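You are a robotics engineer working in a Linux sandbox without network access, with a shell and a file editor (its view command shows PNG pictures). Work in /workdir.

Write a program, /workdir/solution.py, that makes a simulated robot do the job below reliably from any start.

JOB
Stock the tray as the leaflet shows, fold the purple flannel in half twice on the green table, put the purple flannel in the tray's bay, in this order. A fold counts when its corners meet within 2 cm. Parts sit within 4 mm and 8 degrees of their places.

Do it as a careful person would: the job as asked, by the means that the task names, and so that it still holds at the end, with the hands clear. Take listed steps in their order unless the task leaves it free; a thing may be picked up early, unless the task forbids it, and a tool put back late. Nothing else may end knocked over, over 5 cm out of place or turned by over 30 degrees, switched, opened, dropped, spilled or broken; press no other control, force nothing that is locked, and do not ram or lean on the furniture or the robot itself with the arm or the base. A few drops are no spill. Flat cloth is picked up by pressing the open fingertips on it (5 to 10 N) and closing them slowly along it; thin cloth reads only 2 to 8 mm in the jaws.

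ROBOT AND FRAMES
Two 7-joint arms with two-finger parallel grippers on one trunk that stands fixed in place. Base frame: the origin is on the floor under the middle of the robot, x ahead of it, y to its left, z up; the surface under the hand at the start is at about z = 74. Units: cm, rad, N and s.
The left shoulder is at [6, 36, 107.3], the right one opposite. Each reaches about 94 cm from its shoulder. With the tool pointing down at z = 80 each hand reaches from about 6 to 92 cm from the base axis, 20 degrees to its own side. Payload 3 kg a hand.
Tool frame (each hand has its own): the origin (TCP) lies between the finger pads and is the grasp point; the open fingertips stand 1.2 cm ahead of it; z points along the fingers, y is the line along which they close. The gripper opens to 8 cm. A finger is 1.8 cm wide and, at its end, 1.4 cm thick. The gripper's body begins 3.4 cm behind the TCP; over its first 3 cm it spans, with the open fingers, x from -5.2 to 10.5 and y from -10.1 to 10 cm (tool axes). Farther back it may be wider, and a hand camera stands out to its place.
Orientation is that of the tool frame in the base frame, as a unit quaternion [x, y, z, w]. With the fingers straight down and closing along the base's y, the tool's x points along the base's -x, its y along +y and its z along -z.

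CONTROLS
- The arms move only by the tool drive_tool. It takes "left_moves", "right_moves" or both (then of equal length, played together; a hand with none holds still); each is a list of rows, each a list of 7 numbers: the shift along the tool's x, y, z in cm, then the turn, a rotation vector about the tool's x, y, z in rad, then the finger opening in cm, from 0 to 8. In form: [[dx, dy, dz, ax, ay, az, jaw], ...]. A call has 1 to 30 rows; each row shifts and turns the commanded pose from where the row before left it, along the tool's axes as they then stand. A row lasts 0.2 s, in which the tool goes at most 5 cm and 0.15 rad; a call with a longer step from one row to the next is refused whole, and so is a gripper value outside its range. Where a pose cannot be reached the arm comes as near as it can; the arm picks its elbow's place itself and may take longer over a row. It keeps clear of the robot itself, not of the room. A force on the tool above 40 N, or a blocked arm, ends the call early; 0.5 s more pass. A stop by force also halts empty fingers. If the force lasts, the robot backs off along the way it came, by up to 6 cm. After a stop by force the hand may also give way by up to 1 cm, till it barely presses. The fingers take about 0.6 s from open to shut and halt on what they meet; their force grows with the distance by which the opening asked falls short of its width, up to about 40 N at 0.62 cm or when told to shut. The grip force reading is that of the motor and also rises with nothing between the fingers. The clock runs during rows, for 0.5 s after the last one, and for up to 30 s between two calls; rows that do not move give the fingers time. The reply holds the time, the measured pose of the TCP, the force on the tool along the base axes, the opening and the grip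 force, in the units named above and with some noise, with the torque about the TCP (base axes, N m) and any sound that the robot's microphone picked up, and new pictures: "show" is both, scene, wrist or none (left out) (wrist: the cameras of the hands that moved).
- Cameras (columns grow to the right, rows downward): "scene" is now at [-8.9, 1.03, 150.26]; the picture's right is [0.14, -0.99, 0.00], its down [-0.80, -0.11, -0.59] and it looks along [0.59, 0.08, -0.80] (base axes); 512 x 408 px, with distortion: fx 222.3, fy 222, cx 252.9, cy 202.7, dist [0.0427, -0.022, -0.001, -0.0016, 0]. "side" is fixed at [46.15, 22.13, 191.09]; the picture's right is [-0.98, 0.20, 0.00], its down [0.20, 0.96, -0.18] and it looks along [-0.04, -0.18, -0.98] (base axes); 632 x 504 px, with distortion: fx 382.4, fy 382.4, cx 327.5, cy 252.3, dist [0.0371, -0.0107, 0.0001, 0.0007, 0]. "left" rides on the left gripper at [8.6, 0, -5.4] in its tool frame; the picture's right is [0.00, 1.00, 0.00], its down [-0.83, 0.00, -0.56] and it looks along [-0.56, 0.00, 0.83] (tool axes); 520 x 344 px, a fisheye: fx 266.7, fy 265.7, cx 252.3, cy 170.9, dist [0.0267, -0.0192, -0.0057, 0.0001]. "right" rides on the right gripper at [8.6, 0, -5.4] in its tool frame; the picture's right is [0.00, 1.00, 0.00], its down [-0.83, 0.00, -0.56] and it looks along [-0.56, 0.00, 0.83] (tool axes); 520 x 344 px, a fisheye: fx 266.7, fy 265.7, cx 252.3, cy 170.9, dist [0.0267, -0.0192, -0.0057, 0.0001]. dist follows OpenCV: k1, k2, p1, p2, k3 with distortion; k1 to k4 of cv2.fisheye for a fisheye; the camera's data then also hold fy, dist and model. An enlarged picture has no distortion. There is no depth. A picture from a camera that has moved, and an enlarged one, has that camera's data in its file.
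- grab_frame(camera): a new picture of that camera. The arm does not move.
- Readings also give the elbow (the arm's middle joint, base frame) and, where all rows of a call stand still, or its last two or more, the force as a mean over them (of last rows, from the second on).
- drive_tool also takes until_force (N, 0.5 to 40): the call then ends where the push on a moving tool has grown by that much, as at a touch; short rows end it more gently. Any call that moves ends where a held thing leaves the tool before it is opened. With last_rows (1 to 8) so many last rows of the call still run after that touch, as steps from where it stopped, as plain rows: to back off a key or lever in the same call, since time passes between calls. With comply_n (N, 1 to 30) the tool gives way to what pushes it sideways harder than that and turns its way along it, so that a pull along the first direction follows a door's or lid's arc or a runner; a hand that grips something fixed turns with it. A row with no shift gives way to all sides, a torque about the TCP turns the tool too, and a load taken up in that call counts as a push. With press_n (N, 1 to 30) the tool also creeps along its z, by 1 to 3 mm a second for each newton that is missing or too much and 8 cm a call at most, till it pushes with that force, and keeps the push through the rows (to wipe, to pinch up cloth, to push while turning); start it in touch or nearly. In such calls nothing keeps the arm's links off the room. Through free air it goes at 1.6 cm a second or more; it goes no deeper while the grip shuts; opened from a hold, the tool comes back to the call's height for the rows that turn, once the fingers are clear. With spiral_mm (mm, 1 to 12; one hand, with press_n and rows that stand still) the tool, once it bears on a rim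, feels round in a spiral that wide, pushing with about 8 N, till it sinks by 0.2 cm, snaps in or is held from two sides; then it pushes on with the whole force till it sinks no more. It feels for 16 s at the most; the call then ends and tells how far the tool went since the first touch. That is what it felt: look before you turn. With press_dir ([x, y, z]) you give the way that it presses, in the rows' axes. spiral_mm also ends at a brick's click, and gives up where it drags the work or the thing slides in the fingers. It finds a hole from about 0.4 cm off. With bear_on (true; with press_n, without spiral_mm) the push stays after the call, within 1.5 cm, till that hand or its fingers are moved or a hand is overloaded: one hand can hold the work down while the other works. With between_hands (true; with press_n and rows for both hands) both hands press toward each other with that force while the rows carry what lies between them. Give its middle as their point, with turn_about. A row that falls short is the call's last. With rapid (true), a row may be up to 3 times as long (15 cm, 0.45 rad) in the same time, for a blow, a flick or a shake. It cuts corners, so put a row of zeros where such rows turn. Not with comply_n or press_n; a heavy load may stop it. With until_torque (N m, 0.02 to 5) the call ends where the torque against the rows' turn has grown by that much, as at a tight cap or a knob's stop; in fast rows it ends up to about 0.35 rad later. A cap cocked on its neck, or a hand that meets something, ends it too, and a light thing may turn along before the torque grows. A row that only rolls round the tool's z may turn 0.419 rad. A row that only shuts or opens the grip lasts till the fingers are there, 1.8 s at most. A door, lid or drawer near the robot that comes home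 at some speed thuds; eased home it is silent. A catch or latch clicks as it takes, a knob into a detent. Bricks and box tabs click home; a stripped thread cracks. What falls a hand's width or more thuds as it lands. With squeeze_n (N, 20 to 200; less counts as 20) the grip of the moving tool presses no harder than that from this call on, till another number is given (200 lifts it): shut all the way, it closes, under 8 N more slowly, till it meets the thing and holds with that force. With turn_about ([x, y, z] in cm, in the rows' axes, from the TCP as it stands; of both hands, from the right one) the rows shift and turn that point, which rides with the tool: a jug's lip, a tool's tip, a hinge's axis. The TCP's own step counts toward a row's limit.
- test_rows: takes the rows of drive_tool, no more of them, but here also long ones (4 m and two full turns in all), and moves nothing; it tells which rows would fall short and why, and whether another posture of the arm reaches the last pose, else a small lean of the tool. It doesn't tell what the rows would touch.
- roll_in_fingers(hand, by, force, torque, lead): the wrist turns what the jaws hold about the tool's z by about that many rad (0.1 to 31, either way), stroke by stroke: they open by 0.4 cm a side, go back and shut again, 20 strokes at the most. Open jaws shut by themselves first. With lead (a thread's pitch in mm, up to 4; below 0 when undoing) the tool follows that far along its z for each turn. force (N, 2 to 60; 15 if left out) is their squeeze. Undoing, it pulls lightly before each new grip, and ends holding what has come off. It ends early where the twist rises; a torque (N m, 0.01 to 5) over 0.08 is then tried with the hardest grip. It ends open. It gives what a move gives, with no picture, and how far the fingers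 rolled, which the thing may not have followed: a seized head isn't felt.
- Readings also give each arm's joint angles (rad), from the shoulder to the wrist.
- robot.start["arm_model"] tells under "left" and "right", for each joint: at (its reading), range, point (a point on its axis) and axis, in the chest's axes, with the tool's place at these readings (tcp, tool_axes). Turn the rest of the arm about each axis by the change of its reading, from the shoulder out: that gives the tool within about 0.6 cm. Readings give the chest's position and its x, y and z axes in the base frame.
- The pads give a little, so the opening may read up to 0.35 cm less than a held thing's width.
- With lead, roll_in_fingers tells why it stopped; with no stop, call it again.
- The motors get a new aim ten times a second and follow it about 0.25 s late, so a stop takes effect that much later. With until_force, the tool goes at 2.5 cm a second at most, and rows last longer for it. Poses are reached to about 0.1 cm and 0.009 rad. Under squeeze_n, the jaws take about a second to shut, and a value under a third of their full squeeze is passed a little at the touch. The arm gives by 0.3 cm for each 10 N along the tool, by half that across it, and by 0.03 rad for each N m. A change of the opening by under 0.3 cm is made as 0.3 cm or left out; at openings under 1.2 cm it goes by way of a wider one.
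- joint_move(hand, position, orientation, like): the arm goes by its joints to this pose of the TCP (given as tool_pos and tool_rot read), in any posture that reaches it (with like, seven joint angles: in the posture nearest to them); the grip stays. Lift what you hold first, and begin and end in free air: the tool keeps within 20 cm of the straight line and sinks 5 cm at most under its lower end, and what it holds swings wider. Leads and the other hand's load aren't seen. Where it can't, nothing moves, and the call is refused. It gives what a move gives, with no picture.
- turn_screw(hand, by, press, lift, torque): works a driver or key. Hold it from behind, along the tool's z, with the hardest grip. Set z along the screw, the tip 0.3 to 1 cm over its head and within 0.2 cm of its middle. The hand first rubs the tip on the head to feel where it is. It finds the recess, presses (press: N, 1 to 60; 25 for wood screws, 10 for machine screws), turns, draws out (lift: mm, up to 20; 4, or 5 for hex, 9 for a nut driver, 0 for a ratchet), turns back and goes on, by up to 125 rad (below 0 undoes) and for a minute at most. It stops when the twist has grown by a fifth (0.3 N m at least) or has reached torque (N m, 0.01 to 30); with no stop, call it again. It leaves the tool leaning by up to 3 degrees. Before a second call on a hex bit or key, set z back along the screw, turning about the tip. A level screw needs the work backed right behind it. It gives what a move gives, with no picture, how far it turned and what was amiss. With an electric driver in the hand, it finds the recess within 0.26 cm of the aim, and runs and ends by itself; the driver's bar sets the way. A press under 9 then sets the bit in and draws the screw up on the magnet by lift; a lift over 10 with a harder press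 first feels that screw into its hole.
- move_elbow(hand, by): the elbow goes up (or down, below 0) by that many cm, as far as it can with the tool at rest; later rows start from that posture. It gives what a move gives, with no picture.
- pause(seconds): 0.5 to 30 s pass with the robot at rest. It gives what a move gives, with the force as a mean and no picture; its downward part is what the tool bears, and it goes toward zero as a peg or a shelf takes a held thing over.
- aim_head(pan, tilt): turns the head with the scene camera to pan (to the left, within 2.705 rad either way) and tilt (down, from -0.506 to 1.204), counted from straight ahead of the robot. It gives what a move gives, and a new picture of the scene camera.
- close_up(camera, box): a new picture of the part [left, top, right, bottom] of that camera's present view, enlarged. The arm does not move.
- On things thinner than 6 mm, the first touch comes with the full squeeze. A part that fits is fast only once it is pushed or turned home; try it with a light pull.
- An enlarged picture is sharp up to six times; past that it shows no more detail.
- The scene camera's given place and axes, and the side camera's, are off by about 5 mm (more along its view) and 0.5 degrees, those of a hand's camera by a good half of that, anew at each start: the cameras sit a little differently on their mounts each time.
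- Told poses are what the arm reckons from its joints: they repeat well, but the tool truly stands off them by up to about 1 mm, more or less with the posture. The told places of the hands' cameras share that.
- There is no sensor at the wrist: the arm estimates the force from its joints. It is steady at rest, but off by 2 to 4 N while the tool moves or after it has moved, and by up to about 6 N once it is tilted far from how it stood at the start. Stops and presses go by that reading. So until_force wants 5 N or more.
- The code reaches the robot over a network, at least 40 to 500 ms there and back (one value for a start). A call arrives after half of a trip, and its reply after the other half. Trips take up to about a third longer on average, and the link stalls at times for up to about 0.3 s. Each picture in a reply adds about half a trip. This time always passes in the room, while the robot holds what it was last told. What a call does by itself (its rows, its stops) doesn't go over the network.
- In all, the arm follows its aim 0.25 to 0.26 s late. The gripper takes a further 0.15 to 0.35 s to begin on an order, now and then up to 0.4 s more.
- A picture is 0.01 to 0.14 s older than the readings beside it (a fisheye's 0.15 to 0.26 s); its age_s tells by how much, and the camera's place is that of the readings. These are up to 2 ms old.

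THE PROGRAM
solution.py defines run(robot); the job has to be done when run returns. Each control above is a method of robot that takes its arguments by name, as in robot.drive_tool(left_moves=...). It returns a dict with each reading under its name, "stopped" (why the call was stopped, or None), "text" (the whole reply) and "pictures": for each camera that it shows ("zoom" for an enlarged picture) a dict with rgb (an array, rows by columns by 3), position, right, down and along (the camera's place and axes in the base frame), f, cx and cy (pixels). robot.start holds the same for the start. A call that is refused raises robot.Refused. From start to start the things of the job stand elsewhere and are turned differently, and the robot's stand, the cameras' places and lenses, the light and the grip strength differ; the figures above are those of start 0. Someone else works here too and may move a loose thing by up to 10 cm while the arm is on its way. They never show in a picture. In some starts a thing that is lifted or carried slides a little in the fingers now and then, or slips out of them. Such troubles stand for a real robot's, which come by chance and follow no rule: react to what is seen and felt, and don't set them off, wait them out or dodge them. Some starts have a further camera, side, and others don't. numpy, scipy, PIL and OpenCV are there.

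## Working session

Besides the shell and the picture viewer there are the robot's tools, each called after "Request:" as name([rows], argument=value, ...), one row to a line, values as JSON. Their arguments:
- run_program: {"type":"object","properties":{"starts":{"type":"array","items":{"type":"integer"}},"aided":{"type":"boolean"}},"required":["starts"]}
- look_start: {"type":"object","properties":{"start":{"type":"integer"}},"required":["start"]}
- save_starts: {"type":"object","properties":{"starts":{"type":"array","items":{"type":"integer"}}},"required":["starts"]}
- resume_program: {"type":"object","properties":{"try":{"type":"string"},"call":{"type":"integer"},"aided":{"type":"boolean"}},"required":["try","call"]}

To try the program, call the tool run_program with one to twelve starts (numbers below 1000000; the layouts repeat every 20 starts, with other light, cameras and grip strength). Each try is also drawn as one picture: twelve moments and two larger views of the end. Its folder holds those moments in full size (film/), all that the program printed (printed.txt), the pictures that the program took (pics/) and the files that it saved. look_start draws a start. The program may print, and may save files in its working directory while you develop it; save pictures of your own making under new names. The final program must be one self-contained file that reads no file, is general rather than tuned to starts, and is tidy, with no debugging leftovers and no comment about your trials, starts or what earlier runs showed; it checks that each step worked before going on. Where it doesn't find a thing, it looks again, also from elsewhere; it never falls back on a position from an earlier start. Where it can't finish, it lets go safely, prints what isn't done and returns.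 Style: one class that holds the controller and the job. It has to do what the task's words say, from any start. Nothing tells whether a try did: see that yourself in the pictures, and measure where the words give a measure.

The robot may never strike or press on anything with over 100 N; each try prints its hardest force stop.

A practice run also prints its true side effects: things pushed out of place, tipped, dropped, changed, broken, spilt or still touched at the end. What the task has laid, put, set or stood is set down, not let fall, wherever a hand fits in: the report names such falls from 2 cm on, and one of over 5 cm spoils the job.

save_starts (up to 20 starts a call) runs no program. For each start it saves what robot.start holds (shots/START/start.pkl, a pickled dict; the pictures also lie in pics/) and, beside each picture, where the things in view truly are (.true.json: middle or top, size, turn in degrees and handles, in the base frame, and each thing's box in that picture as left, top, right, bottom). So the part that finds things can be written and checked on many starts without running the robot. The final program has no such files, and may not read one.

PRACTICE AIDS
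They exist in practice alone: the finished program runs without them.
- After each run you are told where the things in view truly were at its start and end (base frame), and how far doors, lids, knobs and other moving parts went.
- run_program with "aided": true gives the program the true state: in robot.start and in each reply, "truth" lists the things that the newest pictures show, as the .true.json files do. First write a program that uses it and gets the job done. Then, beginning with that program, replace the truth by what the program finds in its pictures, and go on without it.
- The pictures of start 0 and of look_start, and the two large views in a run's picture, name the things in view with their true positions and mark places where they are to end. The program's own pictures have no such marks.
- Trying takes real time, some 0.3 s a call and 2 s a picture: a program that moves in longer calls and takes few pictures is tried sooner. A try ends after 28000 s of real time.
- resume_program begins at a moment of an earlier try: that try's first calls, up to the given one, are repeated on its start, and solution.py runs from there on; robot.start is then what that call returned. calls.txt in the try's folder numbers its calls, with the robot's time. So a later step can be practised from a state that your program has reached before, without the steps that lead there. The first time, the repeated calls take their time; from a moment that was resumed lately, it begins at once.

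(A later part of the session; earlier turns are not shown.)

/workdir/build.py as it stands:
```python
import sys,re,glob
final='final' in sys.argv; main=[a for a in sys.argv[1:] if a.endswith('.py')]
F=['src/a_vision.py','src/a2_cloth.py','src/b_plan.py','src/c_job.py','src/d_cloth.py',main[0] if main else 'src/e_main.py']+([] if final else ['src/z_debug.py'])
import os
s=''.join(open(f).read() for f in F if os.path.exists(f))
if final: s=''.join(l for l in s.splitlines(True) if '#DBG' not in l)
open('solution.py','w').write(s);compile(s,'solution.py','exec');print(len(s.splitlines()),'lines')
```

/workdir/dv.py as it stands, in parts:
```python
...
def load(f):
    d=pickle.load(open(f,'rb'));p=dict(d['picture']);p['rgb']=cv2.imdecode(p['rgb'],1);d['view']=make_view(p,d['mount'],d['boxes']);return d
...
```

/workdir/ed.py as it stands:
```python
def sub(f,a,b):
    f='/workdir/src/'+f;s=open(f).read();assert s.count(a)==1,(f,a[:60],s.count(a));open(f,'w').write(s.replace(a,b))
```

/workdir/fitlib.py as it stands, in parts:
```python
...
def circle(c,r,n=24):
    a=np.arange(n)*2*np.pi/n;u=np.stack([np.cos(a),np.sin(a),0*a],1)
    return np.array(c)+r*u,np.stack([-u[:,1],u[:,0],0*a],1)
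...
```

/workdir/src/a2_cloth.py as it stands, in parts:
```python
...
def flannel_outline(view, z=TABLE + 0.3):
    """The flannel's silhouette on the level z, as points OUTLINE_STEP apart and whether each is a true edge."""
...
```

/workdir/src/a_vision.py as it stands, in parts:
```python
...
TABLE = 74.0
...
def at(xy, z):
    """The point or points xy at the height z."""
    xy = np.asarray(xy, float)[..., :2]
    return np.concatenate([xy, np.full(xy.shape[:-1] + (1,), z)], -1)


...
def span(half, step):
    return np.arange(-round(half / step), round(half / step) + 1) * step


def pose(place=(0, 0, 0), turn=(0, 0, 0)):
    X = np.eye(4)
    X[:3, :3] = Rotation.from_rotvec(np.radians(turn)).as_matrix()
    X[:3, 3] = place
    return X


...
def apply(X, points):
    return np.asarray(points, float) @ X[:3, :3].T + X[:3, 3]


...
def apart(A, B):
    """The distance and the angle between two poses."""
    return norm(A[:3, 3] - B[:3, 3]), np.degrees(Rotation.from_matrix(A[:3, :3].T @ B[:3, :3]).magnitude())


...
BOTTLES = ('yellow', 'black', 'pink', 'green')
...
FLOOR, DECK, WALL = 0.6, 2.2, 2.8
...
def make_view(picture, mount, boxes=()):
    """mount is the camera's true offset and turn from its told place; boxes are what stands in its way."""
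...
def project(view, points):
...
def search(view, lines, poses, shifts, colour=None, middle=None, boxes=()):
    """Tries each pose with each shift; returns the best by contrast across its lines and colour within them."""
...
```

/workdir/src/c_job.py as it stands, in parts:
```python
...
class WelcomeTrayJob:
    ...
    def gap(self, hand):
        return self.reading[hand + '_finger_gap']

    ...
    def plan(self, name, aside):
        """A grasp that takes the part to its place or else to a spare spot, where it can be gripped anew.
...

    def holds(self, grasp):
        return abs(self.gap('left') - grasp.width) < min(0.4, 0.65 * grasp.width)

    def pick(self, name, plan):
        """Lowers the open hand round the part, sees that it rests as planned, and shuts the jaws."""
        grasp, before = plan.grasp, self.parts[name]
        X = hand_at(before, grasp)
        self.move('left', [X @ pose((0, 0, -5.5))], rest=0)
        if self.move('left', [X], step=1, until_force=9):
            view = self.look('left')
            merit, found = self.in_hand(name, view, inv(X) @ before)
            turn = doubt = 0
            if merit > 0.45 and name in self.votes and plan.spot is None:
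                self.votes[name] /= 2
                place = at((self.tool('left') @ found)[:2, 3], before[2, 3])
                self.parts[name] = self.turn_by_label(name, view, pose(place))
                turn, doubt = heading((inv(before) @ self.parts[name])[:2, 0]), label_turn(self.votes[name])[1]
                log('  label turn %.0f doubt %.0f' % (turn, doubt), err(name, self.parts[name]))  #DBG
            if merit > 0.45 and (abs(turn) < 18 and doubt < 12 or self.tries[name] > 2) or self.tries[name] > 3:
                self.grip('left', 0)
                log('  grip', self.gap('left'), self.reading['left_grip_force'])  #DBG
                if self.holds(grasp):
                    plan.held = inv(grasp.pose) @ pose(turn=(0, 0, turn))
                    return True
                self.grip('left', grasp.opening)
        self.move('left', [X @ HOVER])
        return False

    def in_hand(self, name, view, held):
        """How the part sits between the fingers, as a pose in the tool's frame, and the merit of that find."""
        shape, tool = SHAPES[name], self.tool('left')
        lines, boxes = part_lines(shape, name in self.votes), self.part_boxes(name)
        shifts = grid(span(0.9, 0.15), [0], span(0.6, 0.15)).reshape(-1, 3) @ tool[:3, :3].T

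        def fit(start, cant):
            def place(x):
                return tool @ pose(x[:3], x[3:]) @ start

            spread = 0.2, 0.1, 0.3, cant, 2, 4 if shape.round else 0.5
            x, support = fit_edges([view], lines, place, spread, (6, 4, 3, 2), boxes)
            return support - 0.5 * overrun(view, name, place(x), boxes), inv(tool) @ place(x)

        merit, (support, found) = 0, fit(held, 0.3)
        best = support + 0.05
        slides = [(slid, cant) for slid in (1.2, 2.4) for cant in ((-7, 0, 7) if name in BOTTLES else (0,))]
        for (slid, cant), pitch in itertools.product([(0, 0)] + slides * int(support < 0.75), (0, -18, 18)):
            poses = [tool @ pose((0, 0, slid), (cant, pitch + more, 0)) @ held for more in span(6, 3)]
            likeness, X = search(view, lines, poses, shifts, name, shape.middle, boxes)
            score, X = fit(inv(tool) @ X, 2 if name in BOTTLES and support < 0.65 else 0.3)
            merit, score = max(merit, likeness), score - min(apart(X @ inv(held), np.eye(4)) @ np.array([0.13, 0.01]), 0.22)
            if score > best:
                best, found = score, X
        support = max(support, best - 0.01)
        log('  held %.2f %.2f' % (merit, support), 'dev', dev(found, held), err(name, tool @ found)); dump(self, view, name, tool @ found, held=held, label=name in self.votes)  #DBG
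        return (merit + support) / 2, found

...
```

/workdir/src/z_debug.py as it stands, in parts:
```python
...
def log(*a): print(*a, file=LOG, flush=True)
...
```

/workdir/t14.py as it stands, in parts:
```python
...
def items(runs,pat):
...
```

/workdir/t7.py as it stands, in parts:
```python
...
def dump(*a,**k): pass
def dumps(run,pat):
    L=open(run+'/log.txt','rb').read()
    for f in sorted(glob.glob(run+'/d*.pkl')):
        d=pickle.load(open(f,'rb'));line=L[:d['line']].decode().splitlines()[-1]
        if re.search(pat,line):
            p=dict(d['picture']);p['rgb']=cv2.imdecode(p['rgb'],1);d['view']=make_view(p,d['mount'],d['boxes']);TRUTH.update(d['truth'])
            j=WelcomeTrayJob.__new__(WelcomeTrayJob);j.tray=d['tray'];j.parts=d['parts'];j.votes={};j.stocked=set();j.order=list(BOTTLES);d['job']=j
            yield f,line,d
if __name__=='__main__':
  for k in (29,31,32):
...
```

```bash
cd /workdir; cat > e18.py <<'E'
from ed import sub
s=open('src/c_job.py').read()
a=s.index("        merit, (support, found) = 0, fit(held, 0.3)"); b=s.index("        log('  held %.2f")
s=s[:a]+'''        merit, fits = 0, [fit(held, 0.3)]
        slides = [(slid, cant) for slid in (1.2, 2.4) for cant in ((-7, 0, 7) if name in BOTTLES else (0,))]
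        for (slid, cant), pitch in itertools.product([(0, 0)] + slides * int(fits[0][0] < 0.75), (0, -18, 18)):
            poses = [tool @ pose((0, 0, slid), (cant, pitch + more, 0)) @ held for more in span(6, 3)]
            likeness, X = search(view, lines, poses, shifts, name, shape.middle, boxes)
            fits.append(fit(inv(tool) @ X, 2 if name in BOTTLES and fits[0][0] < 0.65 else 0.3))
            merit = max(merit, likeness)
        doubts = [0] + [min(0.05 + np.dot(apart(X @ inv(held), np.eye(4)), (0.13, 0.01)), 0.27) for _, X in fits[1:]]
        support, found = fits[np.argmax(np.array([support for support, _ in fits]) - doubts)]
'''+s[b:]
open('src/c_job.py','w').write(s)
sub('c_job.py','''    def holds(self, grasp):
        return abs(self.gap('left') - grasp.width) < min(0.4, 0.65 * grasp.width)
''','''    def holds(self, grasp, within=0.9):
        return abs(self.gap('left') - grasp.width) < min(within, 0.65 * grasp.width)
''')
sub('c_job.py','''                if self.holds(grasp):
                    plan.held''','''                if self.holds(grasp, 0.4):
                    plan.held''')
E
python3 e18.py; python3 build.py m_sq.py; python3 t43.py | paste - - | cut -c1-100 | head -5; for k in 142 144 145 146; do echo == $k; grep -n "^  @\(in\|down\|shut\)\|^STROKE\|^PERT" runs/042_start$k/log.txt | cut -d: -f2 | head -14; done
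```

```text
2104 lines
start90  held 0.68 0.73 dev [ 0.49 -0.05  1.91][ 7.  4. -5.] E[ 0.08 -0.02  0.1 ] y1 t8/8	   0.7s
start90  held 0.67 0.69 dev [ 0.59 -0.08  1.73][ 6. 15. -2.] E[ 0.04 -0.02  0.01] y-1 t16/16	   0.6s
start150  held 0.74 0.82 dev [-0.11 -0.02  2.01][ 5. -1. 12.] E[ 0.09  0.13 -0.05] y0 t5/5	   0.8s
start150  held 0.79 0.79 dev [-0.3  -0.03  0.12][ 2. 15.  9.] E[ 0.04  0.1  -0.17] y-2 t16/15	   0.9
start96  held 0.85 0.29 dev [ 0.07  0.04 -0.18][-0.  1. -4.] E[ 0.04 -0.1   0.19] y0 t2/0	   0.3s
== 142
  @shut   G1.30 [6.4,-43.4,0.3] [[-0.6,-0.6,0.1],[0.6,-0.5,0.6],[0.5,0.1,1.7]]
  @down   G2.67 [7.0,-15.9,1.2] [[-0.5,1.4,0.2],[0.7,1.8,0.6],[0.6,2.6,1.3]]
  @in     G2.67 [7.0,-15.9,1.2] [[-0.5,1.4,0.2],[0.7,1.8,0.6],[0.6,2.6,1.4]]
STROKE h1.2 inset3.5 [-1.1, -2.9]
  @in     G1.02 [7.0,-16.0,0.9] [[-1.0,0.2,0.5],[-0.1,-0.2,1.0],[-0.3,0.1,1.6]]
PERTURB
STROKE h1.6 inset5.5 [0.0, 2.0]
  @in     G1.73 [7.0,-16.0,0.9] [[-0.9,0.9,0.5],[-0.1,1.1,0.9],[-0.3,1.7,1.7]]
STROKE h1.6 inset5.5 [0.3, -1.9]
  @in     G0.89 [7.0,-16.0,0.9] [[-0.7,0.0,0.5],[0.1,-0.4,1.0],[0.0,0.3,1.7]]
PERTURB
STROKE h1.2 inset3.5 [1.5, -2.0]
  @in     G1.84 [7.1,-16.1,0.9] [[-0.4,-0.5,0.3],[1.0,-1.1,1.5],[1.3,-1.2,2.1]]
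STROKE h1.2 inset5.5 [-2.1, 1.5]
== 144
  @shut   G2.12 [5.8,-44.4,0.5] [[-1.0,-0.5,0.3],[0.0,0.1,0.6],[0.5,1.0,1.5]]
  @down   G2.97 [6.2,-16.2,1.4] [[-1.1,0.2,0.2],[0.0,1.3,0.2],[0.9,2.4,1.0]]
  @in     G2.97 [6.2,-16.2,1.4] [[-1.1,0.2,0.2],[0.0,1.3,0.2],[0.9,2.4,1.0]]
STROKE h1.6 inset3.5 [-1.7, -3.1]
  @in     G1.40 [6.2,-16.3,1.3] [[-1.4,0.0,0.1],[-0.6,0.0,0.6],[-0.3,0.2,1.3]]
PERTURB
STROKE h1.2 inset3.5 [0.0, -3.0]
  @in     G2.15 [6.2,-16.4,1.4] [[-1.5,-0.9,-0.2],[-1.0,-1.9,2.2],[-0.6,-1.7,2.8]]
STROKE h1.6 inset5.5 [0.9, 2.1]
  @in     G1.87 [6.2,-16.4,1.3] [[-1.3,-0.8,0.2],[-0.2,-0.9,0.7],[0.5,-0.3,1.5]]
PERTURB
STROKE h1.6 inset3.5 [-1.5, -2.0]
  @in     G2.02 [6.2,-16.4,1.4] [[-1.6,-0.9,-0.2],[-1.1,-1.7,2.2],[-0.8,-1.6,2.8]]
STROKE h1.6 inset5.5 [1.2, 2.1]
== 145
  @shut   G1.66 [9.0,-41.6,0.3] [[-0.4,-0.9,0.2],[-0.4,-1.1,1.6],[-1.4,-0.9,2.6]]
  @down   G2.15 [7.8,-14.5,1.1] [[-0.2,0.8,0.5],[0.0,1.9,1.6],[-1.0,1.9,2.4]]
  @in     G2.06 [7.8,-14.5,1.1] [[-0.2,0.8,0.5],[0.0,1.9,1.6],[-1.0,1.8,2.3]]
STROKE h1.6 inset5.5 [1.2, -2.4]
  @in     G1.00 [7.8,-14.5,0.9] [[0.4,-0.5,0.5],[0.8,-0.3,1.6],[-0.2,-0.3,2.9]]
PERTURB
STROKE h1.2 inset5.5 [0.0, 3.0]
  @in     G2.01 [7.8,-14.4,1.0] [[0.3,0.1,0.5],[0.7,0.9,1.6],[-0.2,2.0,2.3]]
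STROKE h1.2 inset5.5 [0.6, -2.6]
  @in     G1.00 [7.9,-14.5,0.9] [[0.4,-0.4,0.5],[1.0,0.1,1.7],[0.3,0.2,2.9]]
PERTURB
STROKE h1.2 inset5.5 [1.5, -2.0]
  @in     G2.39 [7.9,-14.6,0.9] [[1.2,-1.4,0.0],[2.0,-1.3,1.2],[1.5,-1.1,2.9]]
STROKE h1.2 inset5.5 [-2.3, 1.7]
== 146
  @shut   G1.39 [8.0,-42.8,0.3] [[0.2,-0.6,0.5],[-0.2,-1.0,1.4],[-1.1,-0.1,2.3]]
  @down   G2.65 [7.1,-15.7,1.3] [[0.5,1.9,-0.2],[0.3,1.5,0.9],[-0.5,2.6,1.9]]
  @in     G2.65 [7.1,-15.7,1.3] [[0.5,1.9,-0.2],[0.3,1.5,0.9],[-0.5,2.6,1.9]]
STROKE h1.6 inset5.5 [0.0, -3.1]
  @in     G2.04 [7.1,-15.8,1.3] [[0.4,2.0,-0.3],[0.2,-0.0,0.8],[-0.5,0.4,1.8]]
PERTURB
STROKE h1.2 inset3.5 [1.5, 2.0]
  @in     G3.94 [7.2,-15.7,1.4] [[1.8,3.5,-0.5],[1.5,1.7,0.3],[0.9,2.2,1.6]]
STROKE h1.2 inset3.5 [-1.7, -3.1]
  @in     G3.72 [7.2,-15.8,1.1] [[1.4,2.9,-0.2],[0.6,-0.4,0.7],[-0.5,-0.3,1.5]]
STROKE h1.2 inset3.5 [0.8, 0.8]
  @in     G3.85 [7.3,-15.8,1.0] [[1.8,3.4,-0.1],[1.1,0.2,0.6],[0.1,0.3,1.7]]
PERTURB
STROKE h1.2 inset5.5 [0.0, -2.0]
```

```bash
cd /workdir; cat > t45.py <<'E'
exec(open('t7.py').read().split("if __name__")[0])
S=[]
for run in sorted(glob.glob('runs/042_start*')):
    cur={}
    for f,line,d in dumps(run,'^  (@|see)'):
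        tag=d.get('tag','see')
        if tag=='see': cur={}
        cur[tag]=d
        if tag=='in':
            C=apply(inv(d['tray']),np.array(TRUTH['purple flannel']['own_corners'])[d['order']])
            S.append(dict(run=run[-3:],C=C,tray=d['tray'],views={k:(dict(x['picture']),x['mount'],x['boxes']) for k,x in cur.items()}))
pickle.dump(S,open('pk.pkl','wb'));print(len(S))
E
python3 t45.py; cat > t46.py <<'E'
exec(open('t7.py').read().split("if __name__")[0])
def V(s,k):
    p,m,b=s['views'][k];p=dict(p);p['rgb']=cv2.imdecode(p['rgb'],1);return make_view(p,m,b)
if __name__=='__main__':
    S=pickle.load(open('pk.pkl','rb'));out=[];seen={}
    for i,s in enumerate(S):
        seen[s['run']]=seen.get(s['run'],0)+1
        if seen[s['run']]>int(sys.argv[2]) or seen[s['run']]<int(sys.argv[1]) or len(out)>=12: continue
        v=V(s,sys.argv[3]);C=apply(s['tray'],s['C']);c=project(v,C.mean(0));z=4
        M=np.float32([[z,0,190-z*c[0]],[0,z,150-z*c[1]]]);im=cv2.warpAffine(v.rgb,M,(390,330),flags=cv2.INTER_CUBIC)
        im=np.uint8(255*(im/255)**.7)
        for k,q in enumerate(project(v,C)): cv2.circle(im,tuple(int(t) for t in M@[*q,1]),3,((255,0,0),(0,255,0),(0,255,255),(255,255,0))[k],-1)
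        cv2.putText(im,'%s #%d %s'%(s['run'],i,(s['C'][3]-s['C'][0])[:2].round(1)),(5,20),0,.6,(255,255,255),2);out.append(im)
    while len(out)%4: out.append(out[0]*0)
    cv2.imwrite('v/a.png',np.vstack([np.hstack(out[i:i+4]) for i in range(0,len(out),4)])[...,::-1])
E
python3 t46.py 1 2 out
```

```text
88
```

View /workdir/v/a.png

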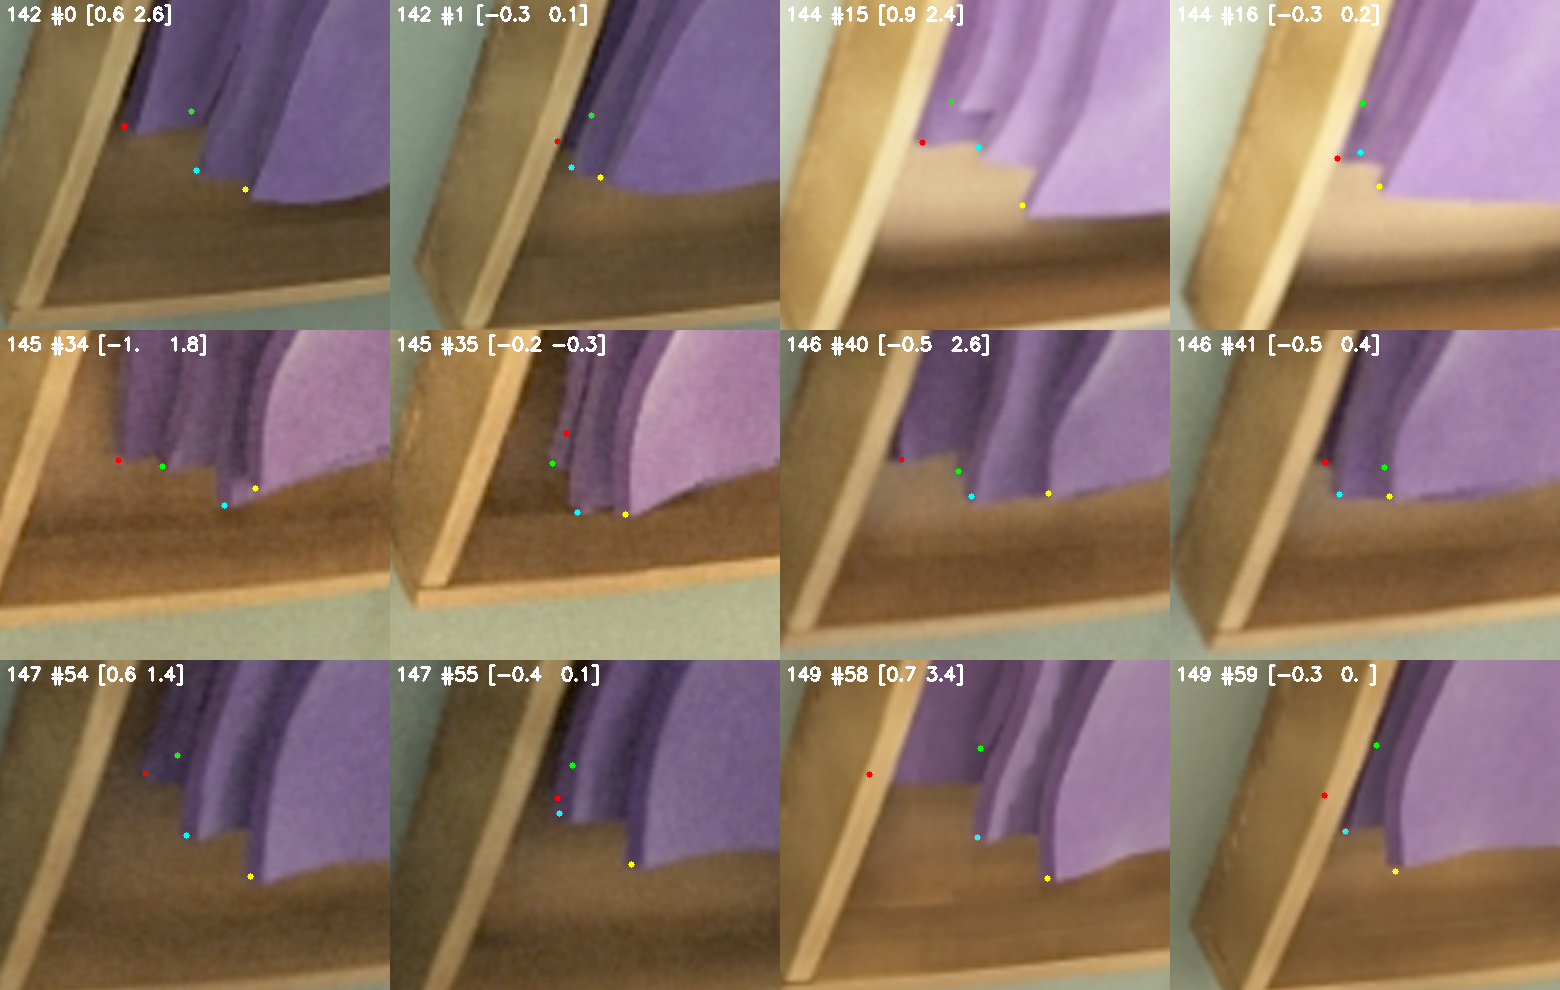

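```bash
cd /workdir; cat > t47.py <<'E'
exec(open('t46.py').read().split("if __name__=='__main__':\n    S=")[0])
S=pickle.load(open('pk.pkl','rb'));R=[]
def feats(s):
    F={}
    T=s['tray']
    for k in ('out','mid','in','see'):
        if k not in s['views']: continue
        o=flannel_outline(V(s,k),TABLE+FLOOR+1);P=apply(inv(T),at(o.points,0))[:,:2]
        lo,hi=np.percentile(P,(4,96),axis=0);mid=(lo+hi)/2
        def side(ax,sgn,a,b):
            m=(sgn*(P[:,ax]-mid[ax])>4)&(P[:,1-ax]>a)&(P[:,1-ax]<b)
            return np.median(P[m,ax]) if m.any() else np.nan
        F[k+'_y']=side(1,-1,hi[0]-5,hi[0]-1.5); F[k+'_ym']=side(1,-1,hi[0]-10,hi[0]-5)
        F[k+'_c']=side(1,1,hi[0]-8,hi[0]-1.5)
        F[k+'_x']=side(0,1,lo[1]+1.5,lo[1]+5); F[k+'_b']=side(0,-1,lo[1]+1.5,lo[1]+8)
    return F
for s in S: s['F']=feats(s)
pickle.dump([{k:s[k] for k in('run','C','F')} for s in S],open('pkf.pkl','wb'))
E
python3 t47.py; cat > t48.py <<'E'
import pickle,numpy as np
np.set_printoptions(precision=2,suppress=True,linewidth=200)
S=pickle.load(open('pkf.pkl','rb'));last=None
for i,s in enumerate(S):
    C,F=s['C'],s['F'];n=0 if s['run']!=last else n+1;last=s['run']
    if n<5: print(s['run'],n,'dy',(C[1:,1]-C[0,1]).round(1),'y1 %.1f'%C[0,1],'| mid-y1 %.1f out-mid %.1f in-mid %.2f | size mid %.2f see %.2f'%(F['mid_y']-C[0,1],F['out_y']-F['mid_y'],F['in_y']-F['mid_y'],F['see_c']-F['mid_y'],F['see_c']-F['see_y']),' dx',(C[1:,0]-C[0,0]).round(1),'x: out-mid %.2f in-mid %.2f sz %.1f'%(F['see_x']-F['mid_x'],F['in_x']-F['mid_x'],F['see_x']-F['see_b']))
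E
python3 t48.py
```

```text
142 0 dy [1.4 1.8 2.6] y1 -15.9 | mid-y1 -0.0 out-mid -0.2 in-mid 0.18 | size mid 15.01 see 15.07  dx [-0.5  0.7  0.6] x: out-mid -0.16 in-mid 0.70 sz 15.8
142 1 dy [ 0.2 -0.2  0.1] y1 -16.0 | mid-y1 -0.2 out-mid -0.1 in-mid -1.29 | size mid 14.48 see 14.91  dx [-1.  -0.1 -0.3] x: out-mid -0.41 in-mid 0.79 sz 14.9
142 2 dy [0.9 1.1 1.7] y1 -16.0 | mid-y1 0.1 out-mid 0.9 in-mid 0.13 | size mid 14.72 see 14.84  dx [-0.9 -0.1 -0.3] x: out-mid -0.34 in-mid 0.86 sz 15.0
142 3 dy [ 0.  -0.4  0.3] y1 -16.0 | mid-y1 -0.4 out-mid 0.1 in-mid -0.92 | size mid 14.70 see 15.12  dx [-0.7  0.1  0. ] x: out-mid -0.37 in-mid 0.81 sz 15.3
142 4 dy [-0.5 -1.1 -1.2] y1 -16.1 | mid-y1 -1.2 out-mid 0.9 in-mid -1.98 | size mid 14.78 see 15.20  dx [-0.4  1.   1.3] x: out-mid -0.35 in-mid 0.81 sz 16.7
144 0 dy [0.2 1.3 2.4] y1 -16.2 | mid-y1 0.0 out-mid 0.9 in-mid 0.36 | size mid 15.06 see 15.25  dx [-1.1  0.   0.9] x: out-mid -0.24 in-mid -0.69 sz 15.3
144 1 dy [0.  0.  0.2] y1 -16.3 | mid-y1 -0.2 out-mid 1.4 in-mid -0.44 | size mid 14.50 see 14.70  dx [-1.4 -0.6 -0.3] x: out-mid -0.49 in-mid 0.86 sz 14.8
144 2 dy [-0.9 -1.9 -1.7] y1 -16.4 | mid-y1 -1.8 out-mid 1.6 in-mid -2.71 | size mid 14.81 see 15.09  dx [-1.5 -1.  -0.6] x: out-mid -0.36 in-mid 1.10 sz 15.3
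144 3 dy [-0.8 -0.9 -0.3] y1 -16.4 | mid-y1 -0.9 out-mid 0.9 in-mid -0.90 | size mid 14.65 see 14.81  dx [-1.3 -0.2  0.5] x: out-mid -0.36 in-mid 1.09 sz 15.6
144 4 dy [-0.9 -1.7 -1.6] y1 -16.4 | mid-y1 -1.5 out-mid 2.3 in-mid -1.89 | size mid 14.77 see 15.14  dx [-1.6 -1.1 -0.8] x: out-mid -0.40 in-mid 1.04 sz 15.0
145 0 dy [0.8 1.9 1.8] y1 -14.5 | mid-y1 -0.7 out-mid -0.5 in-mid 0.38 | size mid 14.98 see 14.72  dx [-0.2  0.  -1. ] x: out-mid -0.22 in-mid -0.12 sz 14.8
145 1 dy [-0.5 -0.3 -0.3] y1 -14.5 | mid-y1 -1.0 out-mid -0.2 in-mid -2.00 | size mid 14.17 see 14.64  dx [ 0.4  0.8 -0.2] x: out-mid -0.09 in-mid 0.81 sz 15.8
145 2 dy [0.1 0.9 2. ] y1 -14.4 | mid-y1 -0.5 out-mid -0.5 in-mid -0.16 | size mid 14.20 see 14.12  dx [ 0.3  0.7 -0.2] x: out-mid -0.66 in-mid -0.78 sz 15.3
145 3 dy [-0.4  0.1  0.2] y1 -14.5 | mid-y1 -0.9 out-mid -0.2 in-mid -1.58 | size mid 14.17 see 14.26  dx [0.4 1.  0.3] x: out-mid -0.33 in-mid 0.83 sz 15.8
145 4 dy [-1.4 -1.3 -1.1] y1 -14.6 | mid-y1 -2.0 out-mid 0.2 in-mid -1.92 | size mid 14.47 see 15.02  dx [1.2 2.  1.5] x: out-mid -0.28 in-mid 1.21 sz 16.0
146 0 dy [1.9 1.5 2.6] y1 -15.7 | mid-y1 -0.7 out-mid 0.0 in-mid 0.53 | size mid 14.95 see 14.89  dx [ 0.5  0.3 -0.5] x: out-mid -0.26 in-mid -0.40 sz 14.9
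146 1 dy [ 2.  -0.   0.4] y1 -15.8 | mid-y1 -0.6 out-mid 0.1 in-mid -1.27 | size mid 14.12 see 14.51  dx [ 0.4  0.2 -0.5] x: out-mid -0.27 in-mid 0.67 sz 15.0
146 2 dy [3.5 1.7 2.2] y1 -15.7 | mid-y1 -0.3 out-mid -0.1 in-mid 0.14 | size mid 14.55 see 14.61  dx [1.8 1.5 0.9] x: out-mid 0.07 in-mid -0.50 sz 15.3
146 3 dy [ 2.9 -0.4 -0.3] y1 -15.8 | mid-y1 -1.0 out-mid 0.6 in-mid -0.74 | size mid 14.40 see 14.66  dx [ 1.4  0.6 -0.5] x: out-mid -0.11 in-mid 0.04 sz 14.6
146 4 dy [3.4 0.2 0.3] y1 -15.8 | mid-y1 -0.5 out-mid 0.0 in-mid -0.70 | size mid 14.11 see 14.37  dx [1.8 1.1 0.1] x: out-mid -0.04 in-mid -0.26 sz 14.8
147 0 dy [-0.1  0.1  1.4] y1 -15.0 | mid-y1 -0.1 out-mid -0.5 in-mid -0.97 | size mid 15.12 see 15.36  dx [-1.   0.2  0.6] x: out-mid -0.42 in-mid 0.88 sz 15.6
147 1 dy [-0.6 -1.3  0.1] y1 -15.1 | mid-y1 -1.4 out-mid 1.0 in-mid -0.92 | size mid 15.73 see 16.05  dx [-1.3 -0.9 -0.4] x: out-mid -0.31 in-mid 0.84 sz 15.0
147 2 dy [0.1 0.1 1.5] y1 -15.1 | mid-y1 0.1 out-mid 0.7 in-mid -1.17 | size mid 14.91 see 15.24  dx [-1.3 -0.8 -0.5] x: out-mid -0.34 in-mid 0.77 sz 15.0
147 3 dy [-0.6 -1.1  0.1] y1 -15.1 | mid-y1 -1.2 out-mid 0.8 in-mid -0.96 | size mid 15.65 see 16.01  dx [-1.2 -0.4  0.1] x: out-mid -0.36 in-mid 0.79 sz 15.3
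149 0 dy [1.9 2.1 3.4] y1 -16.5 | mid-y1 0.0 out-mid 0.6 in-mid 0.71 | size mid 15.32 see 15.29  dx [-1.1  0.5  0.7] x: out-mid 0.27 in-mid 1.59 sz 15.5
149 1 dy [ 0.3 -0.5  0. ] y1 -16.5 | mid-y1 -0.7 out-mid 0.9 in-mid -1.35 | size mid 14.67 see 14.93  dx [-1.6 -0.3 -0.3] x: out-mid -0.20 in-mid 0.93 sz 15.2
149 2 dy [1.5 0.7 1.1] y1 -16.2 | mid-y1 -0.0 out-mid 1.0 in-mid -0.42 | size mid 14.22 see 14.27  dx [-1.9 -0.5  0.1] x: out-mid -0.27 in-mid 0.57 sz 15.0
149 3 dy [3.2 1.7 1.4] y1 -16.2 | mid-y1 0.6 out-mid 0.7 in-mid -0.03 | size mid 13.73 see 14.15  dx [-2.9 -1.4 -0.4] x: out-mid -0.07 in-mid 0.28 sz 14.4
149 4 dy [3.2 1.2 0.6] y1 -16.2 | mid-y1 -0.0 out-mid 1.1 in-mid -0.17 | size mid 14.24 see 14.20  dx [-2.9 -1.   0.3] x: out-mid -0.05 in-mid 0.44 sz 15.1
152 0 dy [0.9 0.9 2.4] y1 -15.6 | mid-y1 -0.1 out-mid -0.5 in-mid -0.01 | size mid 14.79 see 14.64  dx [-0.2 -0.1  0.2] x: out-mid -0.35 in-mid 1.02 sz 15.1
152 1 dy [-0.9 -1.6 -0.9] y1 -15.6 | mid-y1 -1.7 out-mid 2.0 in-mid -0.61 | size mid 14.97 see 14.98  dx [-0.9 -1.  -0.9] x: out-mid -0.15 in-mid 1.00 sz 14.9
152 2 dy [-0.4 -0.8  0.5] y1 -15.6 | mid-y1 -0.8 out-mid 0.3 in-mid -0.85 | size mid 14.83 see 15.14  dx [-0.5 -0.3  0.1] x: out-mid -0.18 in-mid 1.02 sz 15.3
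152 3 dy [-1.1 -1.6 -1.8] y1 -15.6 | mid-y1 -1.8 out-mid 1.0 in-mid -1.74 | size mid 14.79 see 15.13  dx [-0.6 -0.3 -0.2] x: out-mid -0.18 in-mid 1.03 sz 15.3
152 4 dy [-0.4 -1.1 -0.2] y1 -15.6 | mid-y1 -1.2 out-mid 0.5 in-mid -0.80 | size mid 14.95 see 15.09  dx [-0.5 -0.1  0.3] x: out-mid -0.26 in-mid 0.95 sz 15.6
```

```bash
cd /workdir; cat ga.py; python3 ga.py runs/04[0-2]_start* | cut -c1-200 | head -130
```

```text
# per-stage corner offsets: python3 ga.py runs...
import sys,re,numpy as np
np.set_printoptions(precision=1,suppress=True,linewidth=200)
for run in sys.argv[1:]:
    L=open(run+'/log.txt').read().splitlines();idx=None
    print('==',run[-11:])
    for i,l in enumerate(L):
        m=re.match(r'  see open \S+ own (\[\[.*\]\]) GAP (\S+)',l)
        if not m: continue
        C=np.array(eval(m[1]));st=[x for x in L[i+1:i+4] if x.startswith('state')];st=st[0][6] if st else '?'
        if st=='1':
            o=np.argsort(C[:,1]);R=sorted(o[:2],key=lambda k:C[k,2]);Lf=sorted(o[2:],key=lambda k:C[k,2]);idx=[Lf[0],Lf[1],R[1],R[0]]
            D=C[idx];print(' f1 gap',m[2],'L top-bot',D[1]-D[0],'R top-bot',D[2]-D[3],'z',D[:,2]-74,'len %.1f'%np.linalg.norm(D[0]-D[3]))
        elif idx:
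            D=C[idx];print(' f2 gap',m[2],'at',D[0],'rel',*(D[1:]-D[0]))
== 40_start121
 f1 gap 0.58 L top-bot [ 0.  -0.5  2. ] R top-bot [0.3 0.5 0.5] z [0.3 2.3 0.8 0.3] len 29.6
 f2 gap 1.40 at [49.2  0.8 74.3] rel [-0.4 -0.4  0.5] [-0.3  1.   2.2] [-0.4 -0.3  2.2]
 f2 gap 1.55 at [ 76.9 -12.1  74.3] rel [0.5 0.4 0.5] [ 0.3 -0.8  2.3] [0.7 0.7 2.2]
 f2 gap 2.42 at [75.9 14.  74.9] rel [0.8 0.1 0.5] [ 0.4 -1.6  2.3] [1.6 0.5 1.8]
== 40_start122
 f1 gap 0.71 L top-bot [0.4 0.1 0.6] R top-bot [0.1 0.7 1.1] z [0.3 0.9 1.5 0.4] len 29.6
 f2 gap 1.04 at [39.9  4.2 74.3] rel [0.3 0.3 0.5] [0.  1.  1.6] [0.3 0.  2.5]
 f2 gap 1.02 at [ 68.5 -11.3  74.3] rel [-0.1 -0.4  0.5] [ 0.2 -1.   1.6] [-0.3 -0.2  2.4]
 f2 gap 2.52 at [67.4 11.1 75.1] rel [0.  1.6 0.3] [0.4 1.3 1.3] [0.3 2.5 2.4]
== 40_start123
 f1 gap 1.03 L top-bot [-0.9  0.5  0.2] R top-bot [-0.6  0.3  0.2] z [0.5 0.7 0.7 0.5] len 29.1
 f2 gap 1.78 at [36.8  6.7 74.3] rel [-1.   0.3  0.1] [-1.1  1.4  2. ] [-0.8  0.   2.1]
 f2 gap 1.78 at [61.  -6.8 74.3] rel [ 1.1 -0.4  0.1] [ 1.1 -1.4  2. ] [1.  0.2 2. ]
 f2 gap 4.44 at [60.9 16.3 75.7] rel [ 1.5  2.7 -0.8] [1.9 1.6 1.2] [2.3 3.8 0.9]
== 40_start124
 f1 gap 0.89 L top-bot [0.4 0.1 0.5] R top-bot [0.4 0.8 1.4] z [0.4 0.9 1.8 0.4] len 29.5
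 f2 gap 1.58 at [36.9  6.5 74.3] rel [0.2 0.2 0.5] [0.5 1.5 0.9] [-0.1  0.4  1.9]
 f2 gap 1.36 at [62.  -6.9 74.3] rel [-0.1  0.   0.6] [-0.5 -1.2  0.9] [ 0.3 -0.1  2. ]
 f2 gap 1.70 at [61.  18.5 74.9] rel [-0.1 -0.2  0.5] [ 0.1 -1.5  0.7] [ 1.3 -0.3  2. ]
== 40_start126
 f1 gap 1.58 L top-bot [0.1 0.1 1.8] R top-bot [0.9 1.3 0.5] z [0.3 2.1 0.8 0.3] len 29.6
 f2 gap 1.70 at [39.3  5.6 74.3] rel [-0.2  0.2  0.7] [0.  1.7 2.5] [0.2 0.4 2.3]
 f2 gap 1.60 at [67.5 -6.4 74.3] rel [ 0.2 -0.2  0.7] [-0.1 -1.6  2.4] [-0.1 -0.2  2.3]
 f2 gap 3.31 at [66.9 21.1 74.9] rel [ 0.5 -0.8  0.6] [ 0.3 -3.3  1.9] [ 0.5 -1.7  2.1]
== 40_start128
 f1 gap 1.49 L top-bot [-0.8 -0.7  0.2] R top-bot [-0.5  1.4  1.4] z [0.3 0.5 1.7 0.3] len 30.0
 f2 gap 1.53 at [40.2 -3.4 74.3] rel [-0.6 -0.9  0. ] [-0.4  0.4  0.7] [0.2 0.4 2.4]
 f2 gap 1.79 at [ 68.  -21.7  74.3] rel [0.5 1.  0. ] [ 0.4 -0.5  0.7] [-0.3 -0.6  2.3]
 f2 gap 1.77 at [66.6  1.8 75.5] rel [ 0.7 -0.7 -0.5] [0.6 0.  0.4] [0.2 1.  1.7]
== 40_start131
 f1 gap 1.14 L top-bot [0.6 0.5 0.1] R top-bot [-0.3  1.1  1.4] z [0.6 0.7 2.2 0.8] len 29.5
 f2 gap 0.91 at [44.5 -5.3 74.3] rel [0.6 0.6 0.1] [-0.1  0.9  0.7] [0.2 0.7 1.9]
 f2 gap 1.00 at [ 73.7 -21.2  74.3] rel [-0.5 -0.6  0.1] [ 0.1 -1.   0.6] [-0.3 -0.9  1.9]
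 f2 gap 1.61 at [72.5  1.2 75.2] rel [-0.5  1.3  0.2] [0.1 1.2 0.7] [-0.2  1.6  1.7]
== 40_start134
 f1 gap 0.82 L top-bot [0.4 0.  0.6] R top-bot [-0.2  0.8  0.6] z [0.3 0.9 1.2 0.6] len 29.7
 f2 gap 0.98 at [39.5 -7.5 74.3] rel [0.1 0.2 0.5] [-0.3  0.7  1.6] [ 0.1 -0.2  2.1]
 f2 gap 1.30 at [ 66.6 -23.   74.3] rel [0.  0.  0.6] [ 0.4 -0.5  1.6] [0.3 0.8 2.1]
 f2 gap 1.61 at [67.4  2.8 74.9] rel [-0.3 -0.4  0.5] [ 0.  -1.3  1.5] [0.2 0.3 2. ]
== 40_start135
 f1 gap 1.12 L top-bot [0.3 0.2 0.5] R top-bot [-0.5  1.   0.7] z [0.3 0.8 1.5 0.8] len 29.6
 f2 gap 1.90 at [ 37.5 -11.2  74.3] rel [0.2 0.4 0.4] [0.  1.9 1.2] [1.4 1.  1.6]
 f2 gap 1.70 at [ 62.2 -26.9  74.3] rel [ 0.  -0.2  0.5] [ 0.  -1.7  1.1] [-1.  -0.7  1.7]
 f2 gap 3.41 at [62.7 -0.4 74.9] rel [-0.6 -0.9  0.1] [-0.3 -3.4  0.2] [-0.7 -2.2  1.3]
== 040_start97
 f1 gap 0.86 L top-bot [ 0.7 -0.5  1.7] R top-bot [0.4 0.6 0.6] z [0.4 2.1 0.9 0.3] len 29.6
 f2 gap 1.34 at [38.8 -2.8 74.3] rel [ 0.4 -0.2  0.6] [0.4 0.9 2.4] [-0.2 -0.3  2.3]
 f2 gap 1.39 at [ 67.4 -17.1  74.3] rel [-0.4  0.3  0.6] [-0.4 -0.7  2.3] [0.3 0.5 2.3]
 f2 gap 2.06 at [67.2  8.7 74.9] rel [-0.2  0.4  0.6] [ 0.  -1.4  2. ] [1.  0.4 1.9]
== 040_start98
== 040_start99
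 f1 gap 1.00 L top-bot [0.8 0.  0.9] R top-bot [-0.6  0.8  0.9] z [1.1 2.  1.8 0.9] len 29.0
 f2 gap 1.91 at [40.9 -1.3 74.5] rel [0.8 0.3 0.4] [ 0.2  1.9 -0.2] [0.3 0.7 1.4]
 f2 gap 2.12 at [ 68.6 -15.   74.5] rel [-0.7 -0.5  0.4] [ 0.3 -2.1 -0.2] [-0.2 -1.   1.4]
 f2 gap 3.71 at [67.5 10.6 75.1] rel [-0.4 -0.6  0.3] [-0.3 -3.7 -0.2] [ 0.  -2.3  1.2]
== 41_start125
== 41_start127
 f1 gap 0.92 L top-bot [-0.2 -0.2  0.6] R top-bot [0.2 0.9 0.6] z [1.4 2.  0.9 0.3] len 29.4
 f2 gap 1.32 at [36.4  2.2 74.6] rel [-0.3 -0.1  0.6] [ 0.1 -0.2  2.1] [-0.2 -1.3  2.3]
 f2 gap 1.39 at [ 40.6 -11.7  74.5] rel [ 0.  -0.3  0.6] [0.2 0.  2.1] [ 1.3 -0.5  2.4]
 f2 gap 1.92 at [55.1 14.2 74.9] rel [-0.7 -0.3  0.3] [-1.2  0.1  1.2] [ 0.5 -0.8  2.6]
== 41_start129
 f1 gap 1.79 L top-bot [0.5 0.8 0.2] R top-bot [-0.8  1.6  0.9] z [0.3 0.5 1.2 0.3] len 29.6
 f2 gap 1.14 at [43.9  1.1 74.3] rel [0.5 0.8 0.1] [-0.2  1.1  1.5] [0.7 0.9 2.8]
 f2 gap 1.08 at [ 46.7 -17.   74.3] rel [-0.5  0.7  0. ] [-0.9 -0.3  1.6] [-0.5  0.6  2.9]
 f2 gap 3.52 at [59.3 12.1 75. ] rel [-0.2 -1.6 -0.1] [ 0.4 -3.5  0.9] [ 0.9 -2.9  2.8]
 f2 gap 2.61 at [59.3 12.1 74.9] rel [-1.  -1.6  0. ] [-0.2 -2.6  0.6] [ 0.2 -1.8  2.1]
 f2 gap 1.43 at [59.2 12.1 74.9] rel [-1.1 -0.6  0. ] [-0.3 -1.4  1.2] [ 0.  -0.3  2.2]
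 f2 gap 2.31 at [60.9 10.9 74.9] rel [-1.2 -0.8  0. ] [-0.7 -2.2  1.7] [-0.1 -1.2  3.4]
 f2 gap 2.33 at [60.5 11.7 74.9] rel [-1.1 -1.1  0. ] [-0.4 -2.3  1.1] [ 0.2 -1.1  2.8]
 f2 gap 2.16 at [60.3 12.3 74.9] rel [-1.1 -1.   0. ] [-0.5 -2.1  1. ] [ 0.3 -0.8  2.9]
 f2 gap 2.26 at [60.5 10.8 74.9] rel [-1.1 -0.9  0. ] [-0.5 -2.2  1.6] [ 0.  -0.8  3.3]
 f2 gap 2.24 at [60.4 11.1 74.9] rel [-1.1 -1.3  0. ] [-0.4 -2.2  1.5] [ 0.1 -0.6  3. ]
 f2 gap 1.94 at [60.4 11.2 74.9] rel [-1.2 -1.   0. ] [-0.4 -1.9  1.4] [ 0.3 -0.2  3.1]
 f2 gap 1.94 at [60.6 10.5 74.9] rel [-1.1 -1.2  0. ] [-0.4 -1.9  2. ] [ 0.  -0.2  3.5]
 f2 gap 2.55 at [61.4 10.2 75.3] rel [ 0.5 -1.  -0.4] [-2.  -0.9  2.2] [-1.4  0.7  3.3]
 f2 gap 1.82 at [60.5  9.7 74.9] rel [-0.1 -1.1  0. ] [-0.4 -0.9  2. ] [0.2 0.7 3.2]
 f2 gap 3.06 at [63.1  9.4 74.9] rel [-2.2 -0.9  0. ] [-3.  -0.6  2.1] [-2.4  0.6  3.4]
 f2 gap 2.37 at [63.3  9.4 74.9] rel [-2.1 -1.1  0. ] [-1.8 -1.1  1.9] [-0.3  0.   2.9]
== 41_start130
 f1 gap 0.82 L top-bot [0.4 0.  0.6] R top-bot [-0.2  0.8  0.9] z [0.3 0.9 1.3 0.4] len 29.5
 f2 gap 1.20 at [38.7  2.9 74.3] rel [0.2 0.1 0.5] [0.3 0.2 1.5] [ 0.3 -1.   2.4]
 f2 gap 1.36 at [ 40.5 -11.9  74.3] rel [0.  0.2 0.5] [0.  0.2 1.5] [ 1.3 -0.2  2.3]
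 f2 gap 1.65 at [56.  13.6 74.9] rel [-1.1  0.4  0.3] [-1.6  0.4  1.8] [0.  0.  3.8]
 f2 gap 2.06 at [54.3 15.3 74.9] rel [-0.6 -0.1  1. ] [-0.7 -0.2  2.3] [ 1.3 -0.7  3.6]
 f2 gap 2.57 at [56.3 14.1 74.9] rel [-2.2  0.4  0.7] [-2.5  0.6  2.3] [-0.4 -0.1  3.7]
 f2 gap 2.09 at [55.5 14.5 74.9] rel [-1.1  0.3  0.2] [-1.6  0.5  1.7] [ 0.4 -0.1  3.7]
 f2 gap 2.01 at [55.3 14.4 74.9] rel [-0.8  0.2  0.1] [-1.   0.5  1.6] [ 0.8 -0.4  3.8]
 f2 gap 1.97 at [55.1 14.8 74.9] rel [-0.7  0.2  0. ] [-0.8  0.6  1.6] [ 0.9 -0.4  3.8]
 f2 gap 2.69 at [57.  14.3 74.9] rel [-2.5  0.3  0. ] [-2.6  0.7  1.6] [-1.  -0.3  3.8]
 f2 gap 2.92 at [57.1 14.3 74.9] rel [-2.9  0.3  0. ] [-2.8  0.6  1.6] [-0.4 -0.2  3.1]
 f2 gap 2.79 at [57.  14.5 74.9] rel [-1.2  0.1  0. ] [-2.2  0.3  1.9] [ 0.5 -0.4  3.6]
== 41_start132
 f1 gap 0.67 L top-bot [ 0.2 -0.4  0.6] R top-bot [-0.3  0.6  0.5] z [0.3 0.9 0.9 0.4] len 29.7
 f2 gap 1.12 at [39.9 -6.9 74.3] rel [-0.2 -0.2  0.5] [-0.2  0.4  1.8] [ 0.  -0.7  2.2]
 f2 gap 1.12 at [ 40.7 -21.4  74.3] rel [ 0.2 -0.3  0.5] [-0.2 -0.4  1.8] [ 0.9 -0.2  2.2]
 f2 gap 2.42 at [56.8  4.1 74.9] rel [-1.7  0.   0. ] [-2.2 -1.   0.7] [-0.6 -1.   3.7]
 f2 gap 2.24 at [57.1  4.3 74.9] rel [-1.7 -0.4  0. ] [-2. -1.  1.] [ 0.  -0.6  3. ]
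 f2 gap 1.88 at [56.6  5.4 74.9] rel [-1.8 -0.5  0. ] [-1.7 -0.8  0.6] [-0.3 -1.   3.5]
 f2 gap 2.52 at [57.3  5.3 74.9] rel [-1.9 -0.8  0.4] [-2.1 -1.4  1.3] [-0.7 -1.6  4.3]
 f2 gap 2.42 at [57.2  5.4 74.9] rel [-2.4 -0.3  0. ] [-2.2 -0.7  0.8] [-0.6 -1.   2.9]
 f2 gap 2.53 at [57.1  5.5 74.9] rel [-2.2 -0.8  0. ] [-2.  -1.2  0.9] [ 0.3 -0.4  2.9]
 f2 gap 3.94 at [53.2  6.6 74.9] rel [ 0.3 -0.8  0. ] [ 1.1 -1.7  0.8] [ 3.6 -1.6  2.7]
 f2 gap 2.62 at [52.6  6.4 74.9] rel [-0.7 -0.6  0.3] [-0.4 -0.4  1. ] [ 1.9 -0.3  2.1]
 f2 gap 2.04 at [52.2  6.5 74.9] rel [-0.8 -0.5  0.3] [-0.5 -0.4  1. ] [ 1.2 -0.1  2.1]
 f2 gap 2.32 at [52.4  6.5 74.9] rel [-0.7 -0.5  0.4] [-0.3 -0.3  1.1] [ 1.6 -0.2  2.2]
 f2 gap 2.10 at [52.4  6.5 74.9] rel [-0.8 -0.5  0.3] [-0.4 -0.4  1. ] [ 1.3 -0.4  2.2]
 f2 gap 2.60 at [52.6  6.4 74.9] rel [-0.8 -0.4  0.4] [-0.1 -0.3  1.1] [ 1.8 -0.4  2.2]
== 41_start133
== 41_start136
 f1 gap 0.51 L top-bot [0.2 0.1 0.6] R top-bot [-0.1  0.5  0.6] z [0.7 1.3 0.9 0.3] len 29.4
 f2 gap 1.12 at [37.1  2.4 74.3] rel [0.  0.  0.6] [0.1 1.  1.6] [ 0.3 -0.1  2.7]
 f2 gap 1.30 at [ 39.6 -11.7  74.3] rel [ 0.  -0.1  0.6] [-0.9  0.2  1.7] [0.4 0.1 2.7]
 f2 gap 10.98 at [54.3 10.6 75.3] rel [-9.3  3.3 -0.4] [-10.3   3.8   0.1] [-8.8  3.2  2.3]
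== 41_start137
 f1 gap 1.30 L top-bot [ 1.1 -0.7  1.7] R top-bot [0.2 0.6 0.5] z [0.3 2.  1.  0.5] len 29.7
 f2 gap 1.36 at [38.3 -4.6 74.3] rel [ 0.9 -0.6  0.6] [-0.2  0.2  1.5] [-0.3 -1.   1.6]
 f2 gap 1.35 at [ 40.9 -16.7  74.3] rel [0.8 0.7 0.6] [-0.1 -0.3  1.4] [ 1.1 -0.5  1.6]
 f2 gap 1.61 at [54.9  9.9 74.9] rel [ 0.5 -0.1  1.5] [-0.9 -0.9  2. ] [ 0.3 -0.9  2.7]
 f2 gap 2.01 at [55.4 10.  74.9] rel [0.9 0.1 0.6] [-0.9 -0.8  0.9] [ 0.8 -1.1  1.5]
 f2 gap 1.90 at [55.5 10.4 75.2] rel [-0.2  0.6  1.6] [-1.9  0.   1.9] [-0.2 -0.7  2.6]
 f2 gap 2.48 at [53.4 11.5 74.9] rel [ 1.9 -0.3  0.5] [ 0.1 -1.   0.9] [ 1.8 -1.7  1.3]
 f2 gap 2.11 at [53.3 11.6 75. ] rel [1.2 0.2 0.4] [-0.9  0.   0.8] [ 0.7 -0.7  1.3]
 f2 gap 2.20 at [55.4 10.5 74.9] rel [ 1.  -0.5  1.3] [-1.2 -0.6  1.1] [ 0.1 -1.   2.6]
 f2 gap 2.55 at [57.2  9.8 74.9] rel [ 0.  -0.3  1.5] [-2.5 -0.5  1. ] [-1.3 -1.2  2.6]
 f2 gap 2.62 at [56.4  9.9 74.9] rel [1.6 0.  1.1] [-1.  -0.3  1.1] [ 0.3 -0.9  2.3]
 f2 gap 3.20 at [55.3 11.7 74.9] rel [ 2.1 -1.5  0.8] [-1.1 -1.4  0.9] [ 0.3 -2.   1.9]
== 41_start138
 f1 gap 4.56 L top-bot [ 4.4 -1.2  0.5] R top-bot [ 2.7 -0.4  0.5] z [0.3 0.8 0.8 0.3] len 29.5
```

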